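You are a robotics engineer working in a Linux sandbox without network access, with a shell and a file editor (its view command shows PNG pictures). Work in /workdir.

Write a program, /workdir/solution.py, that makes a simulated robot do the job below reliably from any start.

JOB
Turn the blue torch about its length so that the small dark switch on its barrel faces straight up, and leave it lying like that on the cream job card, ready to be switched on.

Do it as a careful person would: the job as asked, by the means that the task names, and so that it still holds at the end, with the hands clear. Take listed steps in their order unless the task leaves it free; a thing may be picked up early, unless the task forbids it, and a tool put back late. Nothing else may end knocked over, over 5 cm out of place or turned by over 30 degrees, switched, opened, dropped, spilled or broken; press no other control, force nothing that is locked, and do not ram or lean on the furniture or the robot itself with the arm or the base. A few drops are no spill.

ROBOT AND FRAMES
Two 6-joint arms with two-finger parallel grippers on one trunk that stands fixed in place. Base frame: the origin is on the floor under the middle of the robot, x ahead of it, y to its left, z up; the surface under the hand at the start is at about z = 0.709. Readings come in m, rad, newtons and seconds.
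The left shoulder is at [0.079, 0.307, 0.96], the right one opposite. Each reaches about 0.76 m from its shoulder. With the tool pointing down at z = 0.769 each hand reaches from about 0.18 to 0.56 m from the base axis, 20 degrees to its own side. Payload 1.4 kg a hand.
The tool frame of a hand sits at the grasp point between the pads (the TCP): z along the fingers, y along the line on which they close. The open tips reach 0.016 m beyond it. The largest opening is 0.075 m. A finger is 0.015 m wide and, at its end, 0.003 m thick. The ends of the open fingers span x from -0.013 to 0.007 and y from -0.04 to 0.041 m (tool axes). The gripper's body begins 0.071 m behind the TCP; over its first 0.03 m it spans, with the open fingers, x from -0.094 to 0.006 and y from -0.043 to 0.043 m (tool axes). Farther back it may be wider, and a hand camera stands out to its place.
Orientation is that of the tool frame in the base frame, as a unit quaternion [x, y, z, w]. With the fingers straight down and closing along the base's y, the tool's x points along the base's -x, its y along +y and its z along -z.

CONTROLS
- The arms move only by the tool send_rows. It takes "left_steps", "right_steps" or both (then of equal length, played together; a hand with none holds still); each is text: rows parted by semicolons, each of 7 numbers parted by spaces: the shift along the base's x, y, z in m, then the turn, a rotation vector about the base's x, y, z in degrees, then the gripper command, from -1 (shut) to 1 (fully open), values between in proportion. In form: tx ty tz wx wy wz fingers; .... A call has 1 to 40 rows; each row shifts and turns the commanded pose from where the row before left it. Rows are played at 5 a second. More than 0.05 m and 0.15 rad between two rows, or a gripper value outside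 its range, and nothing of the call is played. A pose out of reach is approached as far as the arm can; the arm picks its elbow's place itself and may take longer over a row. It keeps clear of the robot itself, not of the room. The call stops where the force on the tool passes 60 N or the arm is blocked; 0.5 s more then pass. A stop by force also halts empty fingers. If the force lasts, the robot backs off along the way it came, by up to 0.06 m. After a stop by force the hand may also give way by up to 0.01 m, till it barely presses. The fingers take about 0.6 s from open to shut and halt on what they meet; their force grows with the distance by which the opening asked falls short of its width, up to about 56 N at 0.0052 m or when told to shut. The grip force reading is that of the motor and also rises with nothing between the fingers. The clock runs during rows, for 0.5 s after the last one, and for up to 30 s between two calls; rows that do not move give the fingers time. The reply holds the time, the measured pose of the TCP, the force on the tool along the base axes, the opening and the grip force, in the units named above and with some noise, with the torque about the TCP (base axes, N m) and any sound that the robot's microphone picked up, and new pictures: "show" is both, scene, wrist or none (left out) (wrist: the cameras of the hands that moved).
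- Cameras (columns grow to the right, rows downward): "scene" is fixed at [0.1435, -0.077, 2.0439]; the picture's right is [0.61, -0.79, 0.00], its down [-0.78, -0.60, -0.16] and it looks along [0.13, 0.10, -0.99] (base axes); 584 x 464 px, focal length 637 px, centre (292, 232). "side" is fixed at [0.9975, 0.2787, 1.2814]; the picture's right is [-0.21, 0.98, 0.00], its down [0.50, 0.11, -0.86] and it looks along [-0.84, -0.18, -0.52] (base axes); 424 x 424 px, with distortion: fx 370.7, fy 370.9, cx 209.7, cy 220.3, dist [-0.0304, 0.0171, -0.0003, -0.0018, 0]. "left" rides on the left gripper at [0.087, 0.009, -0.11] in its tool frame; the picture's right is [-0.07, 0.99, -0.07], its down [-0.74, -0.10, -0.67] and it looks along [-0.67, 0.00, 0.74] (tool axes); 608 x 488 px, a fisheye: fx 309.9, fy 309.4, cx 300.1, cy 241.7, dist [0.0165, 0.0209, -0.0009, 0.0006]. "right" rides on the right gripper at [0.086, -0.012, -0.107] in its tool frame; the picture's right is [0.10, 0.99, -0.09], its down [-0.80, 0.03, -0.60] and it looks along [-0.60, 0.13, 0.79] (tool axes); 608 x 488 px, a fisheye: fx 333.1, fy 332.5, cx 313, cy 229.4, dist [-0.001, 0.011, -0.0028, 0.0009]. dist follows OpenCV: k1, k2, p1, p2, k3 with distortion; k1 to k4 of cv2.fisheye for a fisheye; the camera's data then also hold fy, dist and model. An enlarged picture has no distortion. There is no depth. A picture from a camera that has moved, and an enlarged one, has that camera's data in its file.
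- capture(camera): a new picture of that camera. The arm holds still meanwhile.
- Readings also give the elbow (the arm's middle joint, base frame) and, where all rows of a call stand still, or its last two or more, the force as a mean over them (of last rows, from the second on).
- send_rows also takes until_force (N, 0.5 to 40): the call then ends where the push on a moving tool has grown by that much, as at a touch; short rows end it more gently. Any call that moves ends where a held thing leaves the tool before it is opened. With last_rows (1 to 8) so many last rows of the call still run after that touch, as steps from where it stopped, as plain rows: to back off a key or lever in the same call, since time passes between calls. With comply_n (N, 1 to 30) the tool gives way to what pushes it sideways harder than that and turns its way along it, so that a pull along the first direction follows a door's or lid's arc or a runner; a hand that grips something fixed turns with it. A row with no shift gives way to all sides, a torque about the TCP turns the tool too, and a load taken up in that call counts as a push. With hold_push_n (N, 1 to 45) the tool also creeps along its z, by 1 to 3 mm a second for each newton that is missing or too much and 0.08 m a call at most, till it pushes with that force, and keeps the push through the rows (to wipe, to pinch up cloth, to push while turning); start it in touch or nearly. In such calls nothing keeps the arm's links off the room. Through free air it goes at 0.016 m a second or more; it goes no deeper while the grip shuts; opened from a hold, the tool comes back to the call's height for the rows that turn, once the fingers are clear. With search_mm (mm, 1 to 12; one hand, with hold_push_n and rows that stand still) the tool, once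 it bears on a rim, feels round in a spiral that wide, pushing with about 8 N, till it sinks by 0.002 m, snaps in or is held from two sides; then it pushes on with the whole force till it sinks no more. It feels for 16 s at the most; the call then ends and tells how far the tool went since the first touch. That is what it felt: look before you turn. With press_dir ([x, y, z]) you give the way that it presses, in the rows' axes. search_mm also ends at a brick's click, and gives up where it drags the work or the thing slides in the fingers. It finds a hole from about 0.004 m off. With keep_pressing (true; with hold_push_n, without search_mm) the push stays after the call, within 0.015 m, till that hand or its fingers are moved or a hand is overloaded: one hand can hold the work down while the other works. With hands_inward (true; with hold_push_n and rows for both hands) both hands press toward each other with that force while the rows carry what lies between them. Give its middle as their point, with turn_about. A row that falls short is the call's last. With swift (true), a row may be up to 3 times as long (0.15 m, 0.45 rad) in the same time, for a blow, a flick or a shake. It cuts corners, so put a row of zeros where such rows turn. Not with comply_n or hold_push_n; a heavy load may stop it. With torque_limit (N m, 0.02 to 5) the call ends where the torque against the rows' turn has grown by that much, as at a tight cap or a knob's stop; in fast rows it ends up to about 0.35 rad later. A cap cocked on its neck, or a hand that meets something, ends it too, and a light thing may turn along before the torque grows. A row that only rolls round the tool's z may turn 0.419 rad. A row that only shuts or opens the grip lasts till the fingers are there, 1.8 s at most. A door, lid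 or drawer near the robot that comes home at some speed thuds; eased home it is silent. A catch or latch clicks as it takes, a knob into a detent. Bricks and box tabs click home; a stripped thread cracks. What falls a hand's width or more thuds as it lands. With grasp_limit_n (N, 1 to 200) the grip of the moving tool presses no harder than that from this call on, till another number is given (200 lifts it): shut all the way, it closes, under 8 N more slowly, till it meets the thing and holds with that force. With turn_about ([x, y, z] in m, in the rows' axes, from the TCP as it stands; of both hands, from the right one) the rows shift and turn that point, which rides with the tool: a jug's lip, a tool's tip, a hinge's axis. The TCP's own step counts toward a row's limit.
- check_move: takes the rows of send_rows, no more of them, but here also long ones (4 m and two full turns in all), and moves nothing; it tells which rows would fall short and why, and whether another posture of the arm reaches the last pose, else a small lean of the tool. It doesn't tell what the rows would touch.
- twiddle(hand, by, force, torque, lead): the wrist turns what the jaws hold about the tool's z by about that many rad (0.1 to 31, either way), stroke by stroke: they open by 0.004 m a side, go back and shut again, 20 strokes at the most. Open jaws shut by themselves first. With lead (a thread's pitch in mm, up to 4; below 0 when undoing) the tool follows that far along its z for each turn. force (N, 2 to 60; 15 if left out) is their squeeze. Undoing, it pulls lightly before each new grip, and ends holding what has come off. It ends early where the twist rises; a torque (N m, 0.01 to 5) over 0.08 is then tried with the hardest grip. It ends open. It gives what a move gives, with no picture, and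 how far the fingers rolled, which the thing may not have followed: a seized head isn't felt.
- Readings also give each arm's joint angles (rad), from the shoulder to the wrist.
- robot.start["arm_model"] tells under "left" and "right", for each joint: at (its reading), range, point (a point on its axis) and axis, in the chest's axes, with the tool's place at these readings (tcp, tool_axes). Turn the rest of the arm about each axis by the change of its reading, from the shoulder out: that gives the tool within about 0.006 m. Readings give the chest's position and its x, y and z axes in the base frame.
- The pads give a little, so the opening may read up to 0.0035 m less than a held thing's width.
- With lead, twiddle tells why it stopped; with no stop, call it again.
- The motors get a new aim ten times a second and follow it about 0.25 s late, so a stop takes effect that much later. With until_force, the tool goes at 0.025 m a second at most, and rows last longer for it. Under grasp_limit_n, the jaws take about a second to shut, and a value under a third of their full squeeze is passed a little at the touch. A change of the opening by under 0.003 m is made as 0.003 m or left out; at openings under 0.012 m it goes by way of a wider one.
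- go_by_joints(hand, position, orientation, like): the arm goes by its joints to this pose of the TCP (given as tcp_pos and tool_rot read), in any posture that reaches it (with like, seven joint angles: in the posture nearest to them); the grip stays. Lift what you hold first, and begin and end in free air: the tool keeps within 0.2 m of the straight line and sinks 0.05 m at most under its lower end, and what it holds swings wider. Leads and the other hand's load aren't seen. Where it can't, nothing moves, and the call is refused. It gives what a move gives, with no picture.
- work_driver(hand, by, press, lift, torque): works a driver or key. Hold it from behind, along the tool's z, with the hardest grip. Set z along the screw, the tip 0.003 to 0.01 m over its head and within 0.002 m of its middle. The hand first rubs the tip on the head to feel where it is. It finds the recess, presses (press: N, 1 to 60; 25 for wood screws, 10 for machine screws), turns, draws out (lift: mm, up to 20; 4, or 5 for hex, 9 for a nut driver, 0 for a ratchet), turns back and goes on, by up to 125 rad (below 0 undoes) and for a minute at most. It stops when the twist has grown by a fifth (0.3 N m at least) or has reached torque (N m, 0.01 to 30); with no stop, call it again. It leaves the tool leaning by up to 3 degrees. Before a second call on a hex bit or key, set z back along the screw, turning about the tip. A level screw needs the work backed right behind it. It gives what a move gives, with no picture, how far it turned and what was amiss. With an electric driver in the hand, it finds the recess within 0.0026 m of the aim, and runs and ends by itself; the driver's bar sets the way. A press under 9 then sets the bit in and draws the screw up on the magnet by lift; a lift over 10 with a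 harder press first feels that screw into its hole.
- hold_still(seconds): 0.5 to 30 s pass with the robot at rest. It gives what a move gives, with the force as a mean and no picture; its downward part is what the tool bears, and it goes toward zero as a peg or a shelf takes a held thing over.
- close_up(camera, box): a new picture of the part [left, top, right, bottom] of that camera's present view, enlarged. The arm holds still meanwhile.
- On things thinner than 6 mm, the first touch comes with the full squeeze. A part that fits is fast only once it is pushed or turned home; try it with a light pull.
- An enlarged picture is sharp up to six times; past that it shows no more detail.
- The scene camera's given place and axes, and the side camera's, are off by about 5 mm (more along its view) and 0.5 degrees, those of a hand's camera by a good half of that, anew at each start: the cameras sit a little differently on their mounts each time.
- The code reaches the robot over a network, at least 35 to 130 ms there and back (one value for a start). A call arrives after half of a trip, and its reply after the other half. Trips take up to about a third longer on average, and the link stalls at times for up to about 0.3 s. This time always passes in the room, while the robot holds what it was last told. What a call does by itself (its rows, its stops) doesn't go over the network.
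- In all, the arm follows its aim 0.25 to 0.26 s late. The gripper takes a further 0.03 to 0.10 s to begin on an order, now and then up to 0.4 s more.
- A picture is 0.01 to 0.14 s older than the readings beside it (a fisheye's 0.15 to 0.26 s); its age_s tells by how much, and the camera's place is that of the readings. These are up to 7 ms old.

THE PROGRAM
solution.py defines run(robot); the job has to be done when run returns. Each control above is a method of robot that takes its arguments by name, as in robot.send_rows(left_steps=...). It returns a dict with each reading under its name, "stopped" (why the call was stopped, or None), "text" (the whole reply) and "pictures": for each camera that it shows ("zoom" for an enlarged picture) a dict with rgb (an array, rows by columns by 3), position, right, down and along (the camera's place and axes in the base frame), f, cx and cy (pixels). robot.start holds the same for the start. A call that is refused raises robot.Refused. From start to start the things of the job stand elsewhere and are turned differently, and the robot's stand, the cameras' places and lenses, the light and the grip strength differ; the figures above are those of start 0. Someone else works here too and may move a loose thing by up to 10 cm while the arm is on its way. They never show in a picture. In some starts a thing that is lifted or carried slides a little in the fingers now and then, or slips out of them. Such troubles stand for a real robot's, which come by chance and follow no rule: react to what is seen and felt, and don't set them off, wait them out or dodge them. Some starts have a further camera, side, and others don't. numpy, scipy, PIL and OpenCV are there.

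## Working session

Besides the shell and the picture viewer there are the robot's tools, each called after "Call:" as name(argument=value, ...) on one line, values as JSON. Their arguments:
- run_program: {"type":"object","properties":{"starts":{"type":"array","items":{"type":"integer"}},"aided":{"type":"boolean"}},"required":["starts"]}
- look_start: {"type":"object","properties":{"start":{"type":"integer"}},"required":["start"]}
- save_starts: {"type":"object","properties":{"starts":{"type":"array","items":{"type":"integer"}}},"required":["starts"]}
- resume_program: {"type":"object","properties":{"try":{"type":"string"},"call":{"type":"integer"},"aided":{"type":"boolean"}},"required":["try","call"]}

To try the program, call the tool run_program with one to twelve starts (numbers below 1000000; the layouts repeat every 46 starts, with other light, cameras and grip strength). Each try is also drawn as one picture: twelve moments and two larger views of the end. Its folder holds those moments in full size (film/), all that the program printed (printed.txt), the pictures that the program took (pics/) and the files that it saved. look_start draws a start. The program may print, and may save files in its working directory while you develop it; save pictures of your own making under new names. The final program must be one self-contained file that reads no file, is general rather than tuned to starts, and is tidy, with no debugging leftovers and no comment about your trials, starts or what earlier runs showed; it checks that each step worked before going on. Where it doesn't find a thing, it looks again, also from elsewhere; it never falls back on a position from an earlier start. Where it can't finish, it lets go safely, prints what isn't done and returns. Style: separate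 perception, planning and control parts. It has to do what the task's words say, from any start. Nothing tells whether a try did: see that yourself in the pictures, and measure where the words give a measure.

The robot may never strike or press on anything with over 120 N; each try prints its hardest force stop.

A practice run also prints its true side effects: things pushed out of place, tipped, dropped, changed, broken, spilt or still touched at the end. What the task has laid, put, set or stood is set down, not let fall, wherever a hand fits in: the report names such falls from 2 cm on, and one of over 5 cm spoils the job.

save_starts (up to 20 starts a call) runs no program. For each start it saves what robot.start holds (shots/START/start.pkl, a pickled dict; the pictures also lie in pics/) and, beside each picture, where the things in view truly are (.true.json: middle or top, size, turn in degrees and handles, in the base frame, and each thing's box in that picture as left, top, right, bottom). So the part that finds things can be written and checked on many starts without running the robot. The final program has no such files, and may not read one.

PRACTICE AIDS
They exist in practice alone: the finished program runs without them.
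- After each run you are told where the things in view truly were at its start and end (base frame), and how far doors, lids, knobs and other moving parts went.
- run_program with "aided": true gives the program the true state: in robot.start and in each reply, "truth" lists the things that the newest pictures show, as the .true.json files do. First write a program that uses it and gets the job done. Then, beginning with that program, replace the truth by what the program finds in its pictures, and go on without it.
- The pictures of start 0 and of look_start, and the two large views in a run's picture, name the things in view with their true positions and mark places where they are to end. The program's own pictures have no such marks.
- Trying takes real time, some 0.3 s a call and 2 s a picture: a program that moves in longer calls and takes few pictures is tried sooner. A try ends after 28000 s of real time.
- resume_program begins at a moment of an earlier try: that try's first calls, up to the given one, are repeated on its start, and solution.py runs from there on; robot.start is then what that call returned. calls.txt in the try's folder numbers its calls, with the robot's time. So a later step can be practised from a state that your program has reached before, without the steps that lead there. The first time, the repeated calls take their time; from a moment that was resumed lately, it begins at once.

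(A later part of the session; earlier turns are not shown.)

```bash
cd /workdir; ls; wc -l src/*.py dev/hooks.py; cat src/p4_job.py
```

```text
dev
pics
runs
shots
solution.py
src
start0
  127 src/p0_geometry.py
  591 src/p1_perception.py
  311 src/p2_planning.py
  153 src/p3_control.py
  341 src/p4_job.py
   78 dev/hooks.py
 1601 total
# ======================================================================
# The job
# ======================================================================

SURVEY_VIEWS = 6
MOST_ROUNDS = MOST_CHOCKS + 20
ROLL_TOLERANCE = FLAT / 4
SETTLING_TIME = 20


class Job:
    def __init__(self, robot):
        self.robot = robot
        arms = {side: Arm(robot.start, side) for side in SIDES}
        self.survey = Survey(arms, min(arm.tool[2, 3] for arm in arms.values()) - 0.22)
        self.history = History()
        self.hands = {side: Hand(robot, Planner(arm, self.survey, self.history)) for side, arm in arms.items()}
        self.fixed_cameras = [camera for camera in ("scene", "side") if camera in robot.start["pictures"]]
        self.calibrated = set()
        self.hand = self.hands["right"]
        self.torch = self.card = self.overview = None
        self.switch_seen = False

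    # ---- looking

    def view(self, camera, reply=None):
        picture = (reply or self.robot.capture(camera=camera))["pictures"][camera]
        view = View(camera, picture, self.hands[camera].joints if camera in SIDES else None)
        view.pose = self.survey.camera_pose(view)
        return view

    def park(self):
        for hand in self.hands.values():
            if abs(hand.joints - hand.planner.lookouts()[0]).max() > 0.1:
                hand.travel(hand.planner.lookouts()[0])

    def look_around(self):
        """Views from the fixed cameras, then from one lookout after another."""
        self.park()
        self.overview = self.view("scene")
        yield self.overview
        yield from map(self.view, self.fixed_cameras[1:])
        for hand in sorted(self.hands.values(), key=lambda hand: hand.side not in self.calibrated):
            for lookout in hand.planner.lookouts():
                hand.travel(lookout)
                yield from map(self.view, [hand.side, "scene"])
            self.park()

    def first_look(self):
        """Find card, torch and obstacles well enough to choose an arm."""
        for side in SIDES:
            self.survey.add(self.view(side, self.robot.start))
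        for count, view in enumerate(self.look_around(), 1):
            self.survey.add(view)
            cameras = {seen.camera for seen in self.survey.views_of("card")}
            if count >= len(self.fixed_cameras) and len(cameras) >= 2 and self.survey.thing("torch"):
                break
        if not (self.survey.thing("card") and self.survey.thing("torch")):
            raise Setback("torch and card were not both found")
        self.adopt_survey()
        self.park()

    def look_again(self):
        torch_seen = card_seen = self.switch_seen = False
        for view in self.look_around():
            torch_seen = self.switch_seen or self.spot_torch(view) or torch_seen
            card_seen = card_seen or self.spot_card(view)
            if torch_seen and card_seen and (self.switch_seen or not self.switch_up()):
                break
        if not (torch_seen and card_seen):
            raise Setback(f"the {'card' if torch_seen else 'torch'} is not to be seen")
        self.map_obstacles()
        self.park()

    def calibrate(self, hand):
        """Learn where this hand truly is from views of the card in several postures."""
        earlier, good = [hand.joints], 0
        while good < SURVEY_VIEWS and len(earlier) <= 2 * SURVEY_VIEWS:
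            card, torch = self.survey.thing("card"), self.survey.thing("torch")
            earlier.append(hand.planner.viewpoint(card, torch, earlier, 0.11 if good else 0.16))
            hand.travel(earlier[-1])
            view = self.view(hand.side)
            self.survey.add(view)
            if view in self.survey.views_of("card"):
                good += 1
            else:
                self.survey.add(self.view("scene"))
        if good < SURVEY_VIEWS / 2:
            raise Setback(f"the {hand.side} hand's camera did not see the card")
        self.calibrated.add(hand.side)
        if len(self.calibrated) == 1:
            self.adopt_survey()
        else:
            self.look_again()

    def adopt_survey(self):
        self.card = self.survey.thing("card")
        self.note_torch(self.survey.thing("torch"), self.survey.views_of("torch"))
        self.map_obstacles()

    def map_obstacles(self):
        self.overview.pose = self.survey.camera_pose(self.overview)
        obstacles = Obstacles(self.overview, self.card, self.torch)
        for hand in self.hands.values():
            hand.planner.obstacles = obstacles

    def note_torch(self, torch, views):
        """Take a new torch pose. A switch that doesn't show is where it was reckoned to be, or else underneath."""
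        evidence = sum(switch_evidence(view, torch) for view in views)
        roll = switch_roll(evidence)
        self.switch_seen = roll is not None
        if roll is None:
            roll = self.torch.roll if self.torch else nearest_rest(np.angle(evidence @ np.exp(1j * ROLLS)))
            if np.interp(wrap(roll), ROLLS, evidence) < -0.3:
                roll = BEST_REST + np.copysign(4 * FLAT, wrap(roll - BEST_REST))
        self.torch = replace(torch, roll=wrap(roll))

    def spot_torch(self, view):
        """Find the lying torch in a view; tells whether it was there."""
        torch = track_torch(view, self.torch) if view.camera in self.calibrated else None
        torch = torch or find_torch(view, self.survey.bench, self.survey.length)
        if torch:
            eye = view.pose[:3, 3]
            lowest = self.survey.bench + RESTING_HEIGHT * torch.length
            height = np.clip(torch.centre[2], lowest - 0.003, lowest + RIM_HEIGHT)
            centre = eye + (torch.centre - eye) * (height - eye[2]) / (torch.centre[2] - eye[2])
            self.note_torch(torch, [view])
            self.torch = replace(self.torch, centre=centre)
        return torch is not None

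    def spot_card(self, view):
        """Find the card in a view; tells whether it was there. Small shifts count as the robot's own doing."""
        corners, whole = find_card(view, self.survey.bench, self.card.size, 0.08)
        found = corners is not None and norm(corners.mean(0) - self.card.centre) < 0.25
        found = found and (whole or view.camera in self.fixed_cameras)
        if found and self.card.margin(corners).min() < -0.012:
            card = replace(Card.between(corners), size=self.card.size)
        else:
            card = track_card(view, self.card) if view.camera in self.calibrated else None
        if card:
            move = np.append((card.centre - self.card.centre)[:2], wrap(2 * (card.yaw - self.card.yaw)) / 2)
            self.history.card_drift += move * (norm(move[:2]) < 0.025)
            self.card = replace(card, yaw=self.card.yaw + move[2])
        return found or card is not None

    def watch_load(self, hold):
        """Look whether the torch has slid in the fingers or the card has moved; gives the hold as it is now."""
        self.torch = reckoned = Torch.at(self.hand.pose @ np.linalg.inv(hold), self.torch.length)
        self.check_grip()
        view = self.view(self.hand.side)
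        end_on = abs(unit(view.pose[:3, 3] - reckoned.centre) @ reckoned.pose()[:3, 0]) > np.cos(15 * DEG)
        if not end_on and (torch := track_torch(view, reckoned, 0.7)):
            self.note_torch(torch, [view])
        if not self.spot_card(view):
            any(self.spot_card(self.view(camera)) for camera in self.fixed_cameras)
        return hold if self.torch.is_near(reckoned, 0.007) else np.linalg.solve(self.torch.pose(), self.hand.pose)

    def on_card(self):
        return self.history.laid_down and self.card.margin(self.torch.axis_points([0.45, 0.7])).min() > 0

    def switch_up(self):
        return abs(self.torch.roll) < ROLL_TOLERANCE

    def at_best_rest(self):
        centred = self.on_card() and self.card.margin(self.torch.axis_points([0.3])).min() > 0.015
        return centred and abs(self.torch.roll - BEST_REST) < ROLL_TOLERANCE

    # ---- handling

    def choose_hand(self):
        def cost(hand):
            grasps = hand.planner.grasps(self.torch, self.card)
            if not grasps:
                return 1000 + norm(self.torch.centre - hand.arm.points[1])
            return grasps[0].cost + (hand is not self.hand if hand.side in self.calibrated else 4)

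        while True:
            hand = min(self.hands.values(), key=cost)
            if hand is not self.hand:
                self.park()
                self.hand = hand
            if hand.side in self.calibrated:
                return
            self.calibrate(hand)

    def choose_grasp(self):
        for grasp in self.hand.planner.grasps(self.torch, self.card):
            pose = self.torch.level_pose() @ grasp.pose
            if self.hand.can_reach([hover(pose), pose]):
                return grasp
        raise Setback("no grasp on the torch is within reach")

    def choose_placement(self, hold, height):
        for placement in self.hand.planner.placements(hold, self.torch, self.card, 60):
            way = line(self.torch.pose(), shift(z=height) @ placement.pose, 0.03) @ hold
            if self.hand.planner.slack(way).min() > -0.02 and self.hand.can_reach([*way, placement.pose @ hold]):
                return placement, way
        raise Setback("no place for the torch is within reach")

    def hover_over_torch(self):
        """Gives a grasp once the hand, from just above it, sees the torch lie as the grasp assumes."""
        for _ in range(4):
            grasp, expected = self.choose_grasp(), self.torch
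            self.hand.travel(self.hand.planner.joints_for(hover(expected.level_pose() @ grasp.pose)))
            if not self.spot_torch(self.view(self.hand.side)):
                break
            if self.torch.is_near(expected, 0.012):
                return grasp
        raise Setback("the torch is no longer where it was")

    def pick(self):
        """Gives the hand's pose in the frame of the torch that it now holds."""
        hand, grasp, failures = self.hand, self.hover_over_torch(), self.history.failed_grasps
        kind, diameter = (grasp.part, grasp.lean), 2 * grasp.part.radius * self.torch.length
        roomy = hand.planner.lies_open(self.torch, self.card) and failures[kind] % 2 == 0
        hand.open_to(diameter + (0.012 if roomy else 0.003))
        clear = grasp.depth + diameter / 2
        hand.settle(raised(self.torch.level_pose() @ grasp.pose, clear + 0.012), (0.004, 0.002, 0.004))
        expected = self.torch
        if not self.spot_torch(self.view(hand.side)) or norm(self.torch.centre - expected.centre) > 0.01:
            raise Setback("the torch is not under the fingers")

        aside = 0.0025 * (0, 1, -1)[failures[kind] % 3]
        pose = self.torch.level_pose() @ grasp.pose @ shift(y=aside)
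        failures[kind] += 1
        hand.settle(raised(pose, clear + 0.002), (0.004, 0.0008, 0.004))
        if grasp.depth - hand.creep(pose, -upward(pose)) < grasp.part.least_depth:
            raise Setback("the fingers did not get down round the torch")
        hand.shut()
        if not 0.85 < hand.width / diameter < 1.05:
            self.unclasp()
            raise Setback("the fingers did not close on the torch")
        failures[kind] -= 1
        if self.on_card():
            self.torch = replace(self.torch, pitch=RESTING_PITCH, roll=nearest_rest(self.torch.roll))
        return np.linalg.solve(self.torch.pose(), hand.pose)

    def holding(self):
        return self.hand.opening == 0 and self.hand.width > 0.1 * self.torch.length

    def check_grip(self):
        if not self.holding():
            raise Setback("the torch has left the fingers")

    def carry(self, hold):
        """Bring the torch over its placement; gives the placement and the hold."""
        hand = self.hand
        height = TURN_HEIGHT if self.on_card() else CARRY_HEIGHT
        level = self.survey.bench + RESTING_HEIGHT * self.torch.length + height
        hand.settle(shift(z=np.clip(level - self.torch.centre[2], 0.01, height)) @ hand.pose, 0.003)
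        hold = self.watch_load(hold)
        for _ in range(4):
            placement, way = self.choose_placement(hold, height)
            card, carried = self.card, hold
            for pose in way:
                hand.glide(pose)
                self.check_grip()
            hold = self.watch_load(hold)
            if norm(self.card.landmarks() - card.landmarks()).max() < 0.008 and abs(hold - carried).max() < 0.1:
                return replace(placement, pose=self.card.pose() @ np.linalg.solve(card.pose(), placement.pose)), hold
        return placement, hold

    def lay(self, placement, hold):
        self.history.rests_in_a_row += 1
        above = shift(z=0.007) @ placement.pose @ hold
        down = self.hand.planner.way_down(above)
        if self.hand.creep(above, -Z) < 0.002 and self.hand.creep(shift(*0.04 * down) @ above, down) < 0.002:
            raise Setback("the torch did not come down on the card")

    def chock(self, placement, hold, level):
        """Stand the torch's heel on the bench beside the card and slide it up against the card's edge."""
        self.history.chocks[self.hand.side, placement.edge] += 1
        self.history.rests_in_a_row = 0
        end = shift(z=level - self.survey.bench) @ placement.pose @ hold
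        start = shift(*-CHOCK_RUN_UP * self.card.inward(placement.edge)) @ end
        self.hand.glide(shift(z=TURN_HEIGHT) @ start)
        self.hand.creep(shift(z=0.001) @ start, -Z)
        self.hand.drag(start, end, apply(np.linalg.inv(hold), HEEL[None] * self.torch.length)[0])

    def put_down(self, hold):
        level = self.torch.centre[2] - RESTING_HEIGHT * self.torch.length
        placement, hold = self.carry(hold)
        if placement.edge is None:
            self.lay(placement, hold)
        else:
            self.chock(placement, hold, min(level, self.survey.bench + 0.008))
        self.torch = Torch.at(self.hand.pose @ np.linalg.inv(hold), self.torch.length)
        self.unclasp()
        self.withdraw()
        view = self.view(self.hand.side)
        self.spot_card(view)
        if not self.spot_torch(view):
            raise Setback("the torch did not stay where it was put")
        if placement.edge is not None and not self.switch_up():
            self.history.note_topple(self.torch.roll * roll_of(placement.pose) > 0)

    def unclasp(self):
        self.hand.relax()
        self.hand.open_to(self.hand.width + 0.022)

    def withdraw(self):
        """Set down what the hand still holds, and lift it clear with open fingers."""
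        hand = self.hand
        if self.holding():
            hand.creep(shift(z=self.survey.bench - hand.pose[2, 3]) @ hand.pose, -Z)
            self.unclasp()
        if hand.opening < FULL_OPENING:
            hand.glide(*hand.planner.way_up(hand.pose))
            hand.open_to(FULL_OPENING)

    def do(self):
        """Gives None when the job is seen to be done, else what is missing."""
        in_view = False
        for _ in range(MOST_ROUNDS):
            try:
                if not self.torch:
                    self.first_look()
                elif not in_view:
                    self.withdraw()
                    if self.switch_up():
                        self.robot.hold_still(seconds=SETTLING_TIME)
                    self.look_again()
                    if self.on_card() and self.switch_seen and self.switch_up():
                        return None
                if self.on_card() and self.history.spent >= (1 if self.at_best_rest() else 1.2):
                    break
                self.choose_hand()
                self.put_down(self.pick())
                in_view = self.on_card() and not self.switch_up()
            except (Setback, self.robot.Refused) as setback:
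                print(f"Trying again: {setback}.")
                in_view = False
        with suppress(Setback, self.robot.Refused):
            self.withdraw()
            self.park()
        return "the switch does not face straight up" if self.on_card() else "the torch is not lying on the card"


def run(robot):
    problem = Job(robot).do()
    print(f"Not done: {problem}." if problem else "The torch lies on the card with its switch straight up.")
```

```bash
cd /workdir; cat dev/hooks.py; cat dev/build.sh; cat dev/summ.py
```

```text
# ---- practice logging (not part of the program)
import pickle as _pk, traceback as _tb, time as _time, sys as _sys
np.set_printoptions(precision=4, suppress=True, linewidth=200)
_run = run
_S = dict(truth={}, clock=0, views=[], moves=[], job=None, reply=None)
_OPT = dict()
def _mm(v): return str(np.round(np.asarray(v) * 1e3, 1))
def _dg(v): return str(np.round(np.asarray(v) / DEG, 1))
def _note(r):
    for t in r.get('truth', []): _S['truth'][t['name']] = t
    _S['clock'] = r.get('clock', _S['clock'])
class _Robot:
    def __init__(s, robot):
        s.r = robot; s.start = dict(robot.start); s.Refused = robot.Refused; _note(s.start)
        if _OPT.get('noside'): s.start['pictures'] = {k: v for k, v in s.start['pictures'].items() if k != 'side'}
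    def __getattr__(s, n):
        def f(**kw):
            r = getattr(s.r, n)(**kw); _note(r)
            if n == 'send_rows': _S['reply'] = r
            ex = [l for l in r['text'].split('\n') if not l.startswith(('left_', 'right_', 'chest', 'clock')) and 'joints allow' not in l]
            if n != 'capture' and (r['stopped'] or ex) and ex != ['every row is in reach']: print('   !', n, r['stopped'], str(ex)[:220])
            return r
        return f
def _wrap(cls, name, after):
    old = getattr(cls, name)
    def new(s, *a, **k):
        out = old(s, *a, **k); after(s, out, *a, **k); return out
    setattr(cls, name, new)
def _terr(t):
    T = _S['truth'].get('torch'); s = f"{np.round(t.centre, 3)} yaw {t.yaw / DEG:.1f} pitch {t.pitch / DEG:.1f} roll {t.roll / DEG:.1f}"
    if T: s += f" | err {_mm(t.centre - T['centre'])} {wrap(t.yaw - (T['yaw'] + 180) * DEG) / DEG:.1f} tilt {T['tilt']}"
    return s
def _v(s, out, camera, picture, joints=None):
    s.n = len(_S['views']); j = _S['job']
    for d in _S['views']:
        if 'view' in d and not any(d['view'] is v for v, _ in j.survey.sightings): d['pose'] = d.pop('view').pose
    if s.n > _OPT.get('keep', 90): picture = None
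    _S['views'].append(dict(camera=camera, picture=picture, joints=joints, truth=dict(_S['truth']), view=s, by=_sys._getframe(3).f_code.co_name,
                            torch=j.torch and vars(j.torch), card=j.card and vars(j.card), bench=j.survey.bench, width=j.hands[camera].width if camera in SIDES else 0))
_wrap(View, '__init__', _v)
_wrap(Job, '__init__', lambda s, o, r: _S.update(job=s))
_wrap(Job, 'note_torch', lambda s, o, t, v: print(f"[{_S['clock']:.0f}] v{v[-1].n if v else ''} {v[-1].camera if v else ''} torch", _terr(s.torch), '' if s.switch_seen else 'unseen', f'sc {DEBUG[-1][1]:.2f}' if DEBUG else ''))
def _c(s, o, v):
    T = _S['truth'].get('job card'); print(f"      v{v.n} {v.camera} card {o}", np.round(s.card.centre, 3), _dg(s.card.yaw), f"| err {_mm(s.card.centre - T['centre'])}" if T else '')
_wrap(Job, 'spot_card', _c)
def _a(s, o):
    T = _S['truth']; V = s.survey.values
    print('survey bench %.4f L %.4f' % (s.survey.bench, s.survey.length), s.card.size, *([f"| err card {_mm(s.card.centre - T['job card']['centre'])} size {_mm(s.card.size - T['job card']['size'][:2])} L {s.survey.length / T['torch']['size'][0]:.3f}"] if 'job card' in T else []))
    for h in s.calibrated: print('  ', h, _dg(V[h]), _mm(V['mount', h][:3]), _dg(V['mount', h][3:]))
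_wrap(Job, 'adopt_survey', _a)
_wrap(Job, 'choose_grasp', lambda s, g: print(f"grasp {s.hand.side} pitch {np.arcsin(g.pose[0, 2]) / DEG:.0f} lean {g.lean / DEG:.0f} flip {g.pose[0, 0] > 0} at {g.part.station:.2f} cost {g.cost:.1f} open {s.hand.planner.lies_open(s.torch, s.card)}"))
_wrap(Job, 'watch_load', lambda s, h, h0: print('      hold', _mm(h[:3, 3] - h0[:3, 3]), 'aside %.1f' % ((np.linalg.inv(h) @ [h[0, 3], 0, 0, 1])[1] * 1e3), 'turn', _dg(Rotation.from_matrix(h[:3, :3] @ h0[:3, :3].T).as_rotvec())))
def _f(s): return f"F {_S['reply'][s.side + '_ft_force']} w {s.width:.4f}"
_wrap(Hand, 'settle', lambda s, o, p, *a, **k: print('      settle', _mm(s.pose[:3, 3] - p[:3, 3]), _f(s)))
_wrap(Hand, 'creep', lambda s, o, p, *a, **k: print('      creep', _mm(s.pose[:3, 3] - p[:3, 3]), _f(s), _S['truth'].get('torch', {}).get('foot_top_z', '')))
_wrap(Hand, 'shut', lambda s, o: print('      shut %.3f L' % (s.width / _S['job'].torch.length), _f(s)))
_wrap(Job, 'choose_placement', lambda s, o, h, ht: print(f"  place edge {o[0].edge} cost {o[0].cost:.1f}", _terr(Torch.at(o[0].pose, s.torch.length)).split('|')[0]))
_wrap(Hand, 'drag', lambda s, o, a, b, p: print('      drag', _mm(apply(s.pose - b, p[None])[0]), _f(s), 'tilt', _S['truth'].get('torch', {}).get('tilt', '')))
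_wrap(Hand, 'relax', lambda s, o: print('      relax', _f(s), 'tilt', _S['truth'].get('torch', {}).get('tilt', '')))
_send = Hand._send
def _logsend(s, aims, **k):
    m = dict(side=s.side, q0=s.joints, aim0=s.arm.solve(s.aim), aims=s.arm.solve(np.array(aims)), opening=s.opening, by=[_sys._getframe(i).f_code.co_name for i in (1, 2, 3)])
    try: _send(s, aims, **k)
    finally: _S['moves'].append(dict(m, q1=s.joints, width=s.width, F=_S['reply'][s.side + '_ft_force'], clock=_S['clock'], pose=s.pose, torch=_S['truth'].get('torch')))
Hand._send = _logsend
def run(robot):
    t0 = _time.process_time()
    try: _run(_Robot(robot))
    except BaseException: _tb.print_exc(file=_sys.stdout)
    for v in _S['views']:
        if 'view' in v: v['pose'] = v.pop('view').pose
    j = _S['job']
    _pk.dump(dict(start=robot.start, views=_S['views'], moves=_S['moves'], values={k: v for k, v in j.survey.values.items() if not isinstance(k, View)}), open('log.pkl', 'wb'))
    print('clock', _S['clock'], 'cpu %.0f' % (_time.process_time() - t0), 'views', len(_S['views']), 'moves', len(_S['moves']))
    print(' ' * 2500)
MOST_ROUNDS = min(MOST_ROUNDS, _OPT.get('rounds', 99))
#!/bin/bash
# build.sh [hooks]
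cd /workdir && cat src/p[0-9]_*.py > dev/sol.py
if [ -n "$1" ]; then cat dev/sol.py dev/$1.py > solution.py; fi
import sys,re,glob
for run in sys.argv[1:]:
  for f in sorted(glob.glob(f'/workdir/runs/{run}_start*/printed.txt'),key=lambda f:int(re.search(r'start(\d+)',f)[1])):
    t=open(f).read();o=[];sg=0
    for l in t.split('\n'):
        if l.startswith('grasp'): g=l.split();last=f"{g[1][0]}{g[3]}{'' if g[5]=='0' else '/'+g[5]}{'H' if g[9]=='0.17' else ''}"
        elif 'place edge' in l: kind=l.split()[2];roll=float(l.split()[-1])
        elif 'relax' in l and 'kind' in dir(): m=re.search(r'tilt (\d+)',l);t0=m and int(m[1]);sg=1
        elif l.startswith('[') and sg:
            sg=0;m=re.search(r'tilt (\d+)',l);seen=float(re.search(r'roll (\S+)',l)[1]);s=1 if roll>0 else -1
            o.append(f"{last}:rest{seen:.0f}" if kind=='None' else f"{last}:({s*(18-t0) if m else ''}>{s*(18-int(m[1])) if m else round(s*seen)})")
        elif l.startswith('Trying'): o.append('<'+(l[14:60] if 'left the tool' not in l else 'slip')+'>');sg=0
        elif l.startswith('      hold') and not l.startswith('      hold [0. 0. 0.]'): o.append('~')
    fin=[l for l in t.split('\n') if l.startswith('[')][-1:];m=fin and re.search(r' (\w+) torch.*roll (\S+)(?:.*tilt (\d+))?',fin[0])
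    print(re.search(r'start(\d+)',f)[1],*o,'=>',m and m.groups(),'DONE' if 'switch straight up.' in t else [l for l in t.split('\n') if 'Not done' in l or 'Error' in l])
```

```bash
cd /workdir; cat src/p0_geometry.py; sed -n 1,330p src/p1_perception.py
```

```text
"""Lay the blue torch on the cream job card with its switch on top."""

from collections import Counter
from contextlib import suppress
from dataclasses import dataclass, replace

import cv2
import numpy as np
from scipy import ndimage
from scipy.optimize import least_squares
from scipy.spatial.transform import Rotation

# ======================================================================
# Geometry. Poses are 4 x 4 matrices; most functions take stacks of them.
# ======================================================================

DEG = np.pi / 180
X, Y, Z = np.eye(3)
SIDES = {"left": 1, "right": -1}
REAL_JOINTS = [0, 1, 3, 4, 5, 6]
FINGERS_DOWN = np.diag([-1.0, 1.0, -1.0, 1.0])
TIP_REACH = 0.016
FULL_OPENING = 0.075


def wrap(angle):
    return (angle + np.pi) % (2 * np.pi) - np.pi


def norm(vectors):
    return np.linalg.norm(vectors, axis=-1)


def unit(vectors):
    return vectors / (norm(vectors)[..., None] + 1e-12)


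def angle_about(axis, start, end):
    """Signed angle from start to end, seen along axis."""
    along = (start * end).sum(-1) - (start @ axis) * (end @ axis)
    return np.arctan2(np.cross(start, end) @ axis, along)


def shift(x=0.0, y=0.0, z=0.0):
    offset = np.stack(np.broadcast_arrays(x, y, z), -1)
    pose = np.tile(np.eye(4), offset.shape[:-1] + (1, 1))
    pose[..., :3, 3] = offset
    return pose


def turn(axis, angle, point=(0.0, 0.0, 0.0)):
    x, y, z = axis
    twist = np.array([[0, -z, y, 0], [z, 0, -x, 0], [-y, x, 0, 0], [0, 0, 0, 0.0]])
    twist[:3, 3] = -twist[:3, :3] @ point
    angle = np.asarray(angle)[..., None, None]
    return np.eye(4) + np.sin(angle) * twist + (1 - np.cos(angle)) * (twist @ twist)


def make_pose(position, rotation):
    pose = np.eye(4)
    pose[:3, :3], pose[:3, 3] = rotation.as_matrix(), position
    return pose


def apply(pose, points):
    return points @ np.swapaxes(pose[..., :3, :3], -1, -2) + pose[..., None, :3, 3]


class Arm:
    """Kinematics of one arm: a swivel, three parallel hinges and a two-axis wrist."""

    def __init__(self, start, side):
        model = start["arm_model"][side]
        chest = np.array(start["chest position"])
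        self.side = side
        self.zero = np.array(model["at"])[REAL_JOINTS]
        self.limits = np.array(model["range"])[REAL_JOINTS]
        self.axes = unit(np.array(model["axis"])[REAL_JOINTS])
        self.points = np.array(model["point"])[REAL_JOINTS] + chest
        self.tool = make_pose(model["tcp"] + chest, Rotation.from_matrix(np.transpose(model["tool_axes"])))
        self.wrist = self.points[4] + self.axes[4] * ((self.points[5] - self.points[4]) @ self.axes[4])

    def pose(self, joints):
        pose = self.tool
        for i in reversed(range(6)):
            pose = turn(self.axes[i], joints[..., i] - self.zero[i], self.points[i]) @ pose
        return pose

    def jacobian(self, joints, point=(0.0, 0.0, 0.0)):
        """How a point, given in the tool frame, moves with each joint."""
        return apply(self.pose(joints + 1e-4 * np.eye(6)) - self.pose(joints), np.array([point]))[:, 0].T / 1e-4

    def _in_plane(self, vectors):
        """Vectors as complex numbers that the hinges turn by a phase."""
        return vectors @ Z + 1j * (vectors @ np.cross(self.axes[1], Z))

    def _bend_at_zero(self):
        upper, fore = self._in_plane(np.diff(self.points[1:4], axis=0))
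        return np.angle(fore / upper)

    def solve(self, pose):
        """Elbow-up joint angles for a tool pose; slack() tells whether they are usable."""
        axes, points = self.axes, self.points
        motion = pose @ np.linalg.inv(self.tool)
        wrist = apply(motion, self.wrist[None])[..., 0, :]
        swivel = angle_about(axes[0], self.wrist - points[0], wrist - points[0])
        motion = turn(axes[0], -swivel, points[0]) @ motion
        wrist = apply(motion, self.wrist[None])[..., 0, :]
        last_axis = motion[..., :3, :3] @ axes[5]
        pitch = np.angle(self._in_plane(last_axis) / self._in_plane(axes[5]))
        upper, fore = self._in_plane(np.diff(points[1:4], axis=0))
        span = self._in_plane(wrist - points[1]) - self._in_plane(self.wrist - points[3]) * np.exp(1j * pitch)
        cosine = (abs(span) ** 2 - abs(upper) ** 2 - abs(fore) ** 2) / (2 * abs(upper * fore))
        elbow = np.arccos(np.clip(cosine, -1, 1)) - self._bend_at_zero()
        shoulder = np.angle(span / (upper + fore * np.exp(1j * elbow)))
        motion = turn(axes[1], -pitch) @ motion
        sway = angle_about(axes[4], axes[5], motion[..., :3, :3] @ axes[5])
        motion = turn(axes[4], -sway) @ motion
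        spin = angle_about(axes[5], axes[4], motion[..., :3, :3] @ axes[4])
        return self.zero + np.stack([swivel, shoulder, elbow, pitch - shoulder - elbow, sway, spin], -1)

    def slack(self, joints):
        """Angle left before a joint meets its end or the elbow is all but straight."""
        to_ends = np.minimum(joints - self.limits[:, 0], self.limits[:, 1] - joints).min(-1)
        return np.minimum(to_ends, joints[..., 2] - self.zero[2] + self._bend_at_zero() - 0.2)


# ======================================================================
# Perception
# ======================================================================

# Outline of the torch, in torch lengths: (distance from the lens, radius).
PROFILE = np.array([
    (0, 0), (0, 0.118), (0.012, 0.132), (0.225, 0.132), (0.26, 0.127), (0.365, 0.09),
    (0.85, 0.09), (0.87, 0.085), (0.895, 0.092), (0.98, 0.092), (0.997, 0.065), (1, 0)])
BARREL_RADIUS = 0.092
RESTING_HEIGHT = 0.119
RESTING_PITCH = 3 * DEG
USUAL_LENGTH = 0.165
USUAL_CARD = (0.148, 0.105)
SWITCH_SPAN = (0.41, 0.52)
ROLLS = np.arange(-180, 180, 2) * DEG
SEARCH_RADIUS = 1.0
RIM_HEIGHT = 0.036


@dataclass
class Torch:
    """Its x runs from lens to tail; roll is the switch's angle from straight up about x."""
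    centre: np.ndarray
    yaw: float
    pitch: float
    length: float
    roll: float = 0.0

    @classmethod
    def at(cls, pose, length):
        yaw, pitch, roll = Rotation.from_matrix(pose[:3, :3]).as_euler("ZYX")
        return cls(pose[:3, 3], yaw, pitch, length, roll)

    def level_pose(self):
        return shift(*self.centre) @ turn(Z, self.yaw) @ turn(Y, self.pitch)

    def pose(self):
        return self.level_pose() @ turn(X, self.roll)

    def axis_points(self, stations):
        return apply(self.level_pose(), np.outer(np.subtract(stations, 0.5) * self.length, X))

    def landmarks(self):
        return self.axis_points([0, 1])

    def is_near(self, other, distance):
        return norm(self.landmarks() - other.landmarks()).max() < distance and abs(wrap(self.roll - other.roll)) < 0.25


@dataclass
class Card:
    """Its x runs along the long side; it lies on the bench, so it also gives the bench's height."""
    centre: np.ndarray
    yaw: float
    size: np.ndarray

    @classmethod
    def between(cls, corners):
        """From four corners in the order of landmarks()."""
        along = (corners[0] + corners[3] - corners[1] - corners[2]) / 2
        across = (corners[0] + corners[1] - corners[2] - corners[3]) / 2
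        return cls(corners.mean(0), np.arctan2(along[1], along[0]), norm(np.array([along, across])))

    def pose(self):
        return shift(*self.centre) @ turn(Z, self.yaw)

    def landmarks(self):
        signs = np.array([(1, 1, 0), (-1, 1, 0), (-1, -1, 0), (1, -1, 0)])
        return apply(self.pose(), signs * np.append(self.size, 0) / 2)

    def inward(self, edge):
        """The direction onto the card across one of its long edges, which are called 1 and -1."""
        return np.multiply.outer(edge, self.pose()[:3, 1])

    def margin(self, points):
        """How far points lie inside the card's edge, seen from above."""
        local = (points - self.centre) @ self.pose()[:3, :2]
        return (self.size / 2 - abs(local)).min(-1)


class View:
    """One picture with its lens model and its colours measured against the grey of the room."""

    def __init__(self, camera, picture, joints=None):
        self.camera, self.joints = camera, joints
        axes = np.column_stack([picture["right"], picture["down"], picture["along"]])
        self.read_pose = self.pose = make_pose(picture["position"], Rotation.from_matrix(axes))
        self.focal = np.array([picture["f"], picture.get("fy", picture["f"])])
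        self.middle = np.array([picture["cx"], picture["cy"]]) - 0.5
        self.fisheye = picture.get("model") == "fisheye"
        self.distortion = np.array(picture.get("dist", np.zeros(5)), float)

        image = cv2.GaussianBlur(picture["rgb"].astype(np.float32), (0, 0), 0.7)
        self.extent = np.array(image.shape[1::-1])
        samples = image[::3, ::3].reshape(-1, 3) + 1
        grey = np.median(samples, 0)
        for spread in (0.3, 0.15):
            ratio = samples / grey
            plain = (np.ptp(ratio, axis=1) <= spread * ratio.max(1)) & (abs(ratio.mean(1) - 1.3) < 0.6)
            grey = np.median(samples[plain], 0) if plain.any() else grey
        red, green, blue = np.moveaxis(image / grey, -1, 0)
        self.light = (red + green) / 2
        self.blue = blue - red
        self.tint = self.blue / (blue + red + 0.3)
        self.pink = (red - green) / (red + green + 0.3)
        self.teal = (green - red) / np.maximum(self.blue, 0.01)

    def _distort(self, flat):
        x, y = np.moveaxis(flat, -1, 0)
        square = x * x + y * y
        if self.fisheye:
            return flat * np.polyval([*self.distortion[::-1], 1], square)[..., None]
        k1, k2, p1, p2, k3 = self.distortion
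        gain = np.polyval([k3, k2, k1, 1], np.minimum(square, 1)) + 2 * (p1 * y + p2 * x)
        return flat * gain[..., None] + square[..., None] * [p2, p1]

    def rays(self, pixels):
        """Unit rays through pixels, in the camera's axes."""
        flat = seen = (pixels - self.middle) / self.focal
        for _ in range(12):
            flat = flat + 0.7 * (seen - self._distort(flat))
        angle = (norm(flat) if self.fisheye else np.arctan(norm(flat)))[..., None]
        return np.concatenate([unit(flat) * np.sin(angle), np.cos(angle)], -1)

    def bearings(self, points):
        return unit((points - self.pose[:3, 3]) @ self.pose[:3, :3])

    def project(self, points):
        rays = self.bearings(points)
        angle = np.minimum(np.arctan2(norm(rays[..., :2]), rays[..., 2]), 1.5)[..., None]
        flat = unit(rays[..., :2]) * (angle if self.fisheye else np.tan(angle))
        return self._distort(flat) * self.focal + self.middle

    def on_plane(self, pixels, height):
        rays = self.rays(pixels) @ self.pose[:3, :3].T
        return self.pose[:3, 3] + rays * (height - self.pose[2, 3]) / np.minimum(rays[..., 2:], -0.05)

    def pixel_size(self, point):
        return norm(point - self.pose[:3, 3]) / self.focal[0]

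    def frames(self, pixels, border=4):
        return ((pixels >= border) & (pixels < self.extent - border)).all(-1)


def sample(image, pixels):
    return ndimage.map_coordinates(image, [pixels[..., 1], pixels[..., 0]], order=1, mode="nearest")


def blobs(mask, least):
    """The connected parts of a mask that have at least so many pixels."""
    labels, _ = ndimage.label(mask)
    return [labels == label for label in np.flatnonzero(np.bincount(labels.ravel()) >= least) if label]


def outline(view, mask, strength):
    """Sub-pixel points, with tangents, where strength falls off at the rim of a mask."""
    points, tangents = [np.zeros((0, 2))], [np.zeros((0, 2))]
    steps = np.arange(-3, 3.1, 0.5)
    for contour in cv2.findContours(mask.astype(np.uint8), cv2.RETR_EXTERNAL, cv2.CHAIN_APPROX_NONE)[0]:
        rim = contour[:, 0].astype(float)
        if len(rim) < 30:
            continue
        tangent = unit(ndimage.gaussian_filter1d(rim, 2.5, axis=0, order=1, mode="wrap"))
        outward = tangent[:, ::-1] * [-1, 1]
        fall = -np.diff(sample(strength, rim[:, None] + steps[:, None] * outward[:, None]))
        weight = np.maximum(fall, 0) ** 2 + 1e-12
        edge = rim + outward * (weight @ (steps[1:] - 0.25) / weight.sum(1))[:, None]
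        points.append(edge[view.frames(rim)])
        tangents.append(tangent[view.frames(rim)])
    return np.concatenate(points), np.concatenate(tangents)


def profile_distances(step=0.004):
    """Table of the signed distance to PROFILE, for stations from -1 to 2 and radii up to 1."""
    grid = np.stack(np.meshgrid(np.arange(-1, 2, step), np.arange(0, 1, step), indexing="ij"), -1)
    distance = np.full(grid.shape[:2], np.inf)
    for start, stretch in zip(PROFILE, np.diff(PROFILE, axis=0)):
        share = np.clip((grid - start) @ stretch / (stretch @ stretch), 0, 1)
        distance = np.minimum(distance, norm(grid - start - share[..., None] * stretch))
    inside = grid[..., 1] < np.interp(grid[..., 0], *PROFILE[1:].T, left=0)
    table = np.where(inside, -distance, distance)
    return lambda station, radius: sample(table, np.stack([radius, station + 1], -1) / step)


DISTANCE_TO_PROFILE = profile_distances()


def silhouette_gaps(view, rays, torch):
    """By how many pixels each ray passes outside the torch (below zero: inside)."""
    camera = np.linalg.inv(torch.level_pose()) @ view.pose
    origin, rays = camera[:3, 3] / torch.length + X / 2, rays @ camera[:3, :3].T
    crossing = -(rays[:, 1:] @ origin[1:]) / ((rays[:, 1:] ** 2).sum(1) + 1e-9)
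    nearest = np.outer(np.clip(origin[0] + crossing * rays[:, 0], 0, 1), X)
    depth, span = ((nearest - origin) * rays).sum(1), 0.35
    for count in (25, 9, 9):
        depths = depth[:, None] + np.linspace(-span, span, count)
        points = origin + depths[..., None] * rays[:, None]
        gaps = DISTANCE_TO_PROFILE(points[..., 0], norm(points[..., 1:]))
        depth, span = depths[np.arange(len(rays)), gaps.argmin(1)], span * 2 / (count - 1)
    return gaps.min(1) / np.maximum(depth, 0.2) * view.focal[0]


def fit_torch(view, rays, guess):
    """Fit the torch's silhouette to outline rays; gives the torch and a score of at most 1.

    Rays inside the silhouette may come from what hides the torch, so they count far less than rays outside.
    """
    def build(values):
        return replace(guess, centre=guess.centre + values[:3], yaw=guess.yaw + values[3],
                       pitch=guess.pitch + values[4])

    def residuals(values, scale):
        gaps = silhouette_gaps(view, rays, build(values)) / scale
        return np.append(gaps / (1 + gaps ** 2) ** np.where(gaps > 0, 0.25, 0.5), values[4] / (2 * DEG))

    pixels = guess.length / view.pixel_size(guess.centre)
    tolerance = 0.7 + 0.004 * pixels
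    values = np.zeros(5)
    for scale in (0.15 * pixels, 0.03 * pixels, 0.7 * tolerance):
        values = least_squares(residuals, values, args=(scale,), x_scale=[0.01] * 3 + [0.1] * 2,
                               ftol=1e-3, max_nfev=20).x
    torch = build(values)
    gaps = silhouette_gaps(view, rays, torch)
    return torch, np.mean(abs(gaps) < tolerance) - 2 * np.mean(gaps > 2 * tolerance)


def blue_blobs(view):
    """Patches of the torch's blue, which is lighter and less green than the blue of crates and bins."""
    for blob in blobs(ndimage.binary_opening((view.tint > 0.14) & (view.teal < 0.6) & (view.blue > 0.2)), 150):
        strength = np.percentile(view.blue[blob], 75)
        if strength > 0.5:
            bright = ndimage.binary_opening(blob & (view.blue > 0.3 * strength))
            yield from blobs(ndimage.binary_fill_holes(ndimage.binary_closing(bright, iterations=2)), 150)


def outline_rays(view, blob):
    edge, _ = outline(view, blob, view.blue)
    return view.rays(edge[::len(edge) // 120 + 1])


def covered_share(view, blob, torch):
    """How much of the torch's length falls on the blob."""
    pixels = view.project(torch.axis_points(np.linspace(0.08, 0.97, 20)))
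    return np.mean(view.frames(pixels, 0) & (sample(blob.astype(np.float32), pixels) > 0.5))


def find_torch(view, bench, length, least_score=0.6):
    """The blue shape in a view that has the outline and about the size of the lying torch."""
    best, best_score = None, least_score
    height = bench + 0.03
    for blob in blue_blobs(view):
        area = view.on_plane(np.argwhere(blob)[::5, ::-1], height)
        middle = area.mean(0)
        along, across = np.linalg.svd(area - middle, full_matrices=False)[2][:2]
        reach = (area - middle) @ along
        rays = outline_rays(view, blob)
        slender = 0.6 < np.ptp(reach) / length < 1.7 and np.ptp(area @ across) < 0.7 * length
        if not slender or len(rays) < 40 or np.median(view.teal[blob]) > 0.42 or norm(middle[:2]) > SEARCH_RADIUS:
            continue
        middle = middle + along * (reach.max() + reach.min()) / 2
        for tail in (along, -along):
            torch, score = fit_torch(view, rays, Torch(middle, np.arctan2(tail[1], tail[0]), RESTING_PITCH, length))
            nearness = (view.pose[2, 3] - torch.centre[2]) / (view.pose[2, 3] - height)
            if score > best_score and 0.65 < nearness < 1.5 and covered_share(view, blob, torch) >= 0.85:
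                best, best_score = torch, score
    return best


def track_torch(view, expected, least_score=0.5):
    """The torch where it is about as expected, also if fingers or the picture's edge hide part of it."""
    parts = [blob for blob in blue_blobs(view) if covered_share(view, blob, expected) > 0]
    if not parts:
        return None
    blob = np.any(parts, axis=0)
    edge, tangents = (part[::len(part) // 250 + 1] for part in outline(view, blob, view.blue))
    rays, beyond = view.rays(edge), view.rays(edge + tangents[:, ::-1] * [-1, 1])
    near = silhouette_gaps(view, rays, expected) * view.pixel_size(expected.centre) < 0.025
    if near.sum() < 40:
        return None
    torch, _ = fit_torch(view, rays[near], expected)
    gaps = silhouette_gaps(view, rays, torch)
    round_lens = (gaps < 0) & (silhouette_gaps(view, beyond, torch) < gaps)
    if (near & ~round_lens).sum() < 40:
        return None
    torch, score = fit_torch(view, rays[near & ~round_lens], torch)
    DEBUG.append((torch, score))
    return torch if score > least_score and covered_share(view, blob, torch) >= 0.6 else None


def switch_evidence(view, torch):
    """For each of ROLLS: above zero where the barrel is dark at the switch's station, below where it is blue."""
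    pose = torch.level_pose()
    radial = turn(X, ROLLS)[:, :3, 2]

    def blueness(stations):
        rings = (np.subtract(stations, 0.5)[:, None, None] * X + 0.096 * radial) * torch.length
        pixels = view.project(apply(pose, rings))
        return sample(view.blue, pixels) * view.frames(pixels, 0)

    beside = blueness([SWITCH_SPAN[0] - 0.04, SWITCH_SPAN[1] + 0.07]).min(0)
    dark = 1 - blueness(np.linspace(*SWITCH_SPAN, 9)[2:-2]).mean(0) / np.maximum(beside, 0.1)
    facing = radial @ pose[:3, :3].T @ unit(view.pose[:3, 3] - torch.centre)
    weight = np.clip((facing - 0.3) / 0.2, 0, 1) * (beside > 0.4) * 0.001 / view.pixel_size(torch.centre)
    return weight * (np.clip(dark, 0, 1) - 0.5)


def switch_roll(evidence):
    """The angle of the dark patch in summed evidence, or None if no switch shows."""
    smooth = ndimage.gaussian_filter1d(evidence, 3, mode="wrap")
    if smooth.max() < 0.08:
        return None
    near = abs(wrap(ROLLS - ROLLS[smooth.argmax()])) < 40 * DEG
    dark = np.clip(evidence / smooth.max(), 0, 0.4)
    return np.angle((dark * near) @ np.exp(1j * ROLLS))


def card_sides(view, blob, bench):
    """Four lines around a pale blob on the bench, as (normal, offset, whether a real edge was seen)."""
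    pixels, tangents = outline(view, blob, view.light)
    if len(pixels) < 60:
        return None
    points = view.on_plane(pixels, bench)
    grain = view.pixel_size(points.mean(0))
    normals = unit(np.cross(view.on_plane(pixels + tangents, bench) - points, Z))[:, :2]
    points = points[:, :2]
    hull = cv2.convexHull(points.astype(np.float32))
    outer = np.array([cv2.pointPolygonTest(hull, tuple(point), True) for point in points]) < 2 * grain
    heading = np.angle(((normals[outer] @ [1, 1j]) ** 4).sum()) / 4
    sides = []
    for angle in heading + np.arange(4) * np.pi / 2:
```

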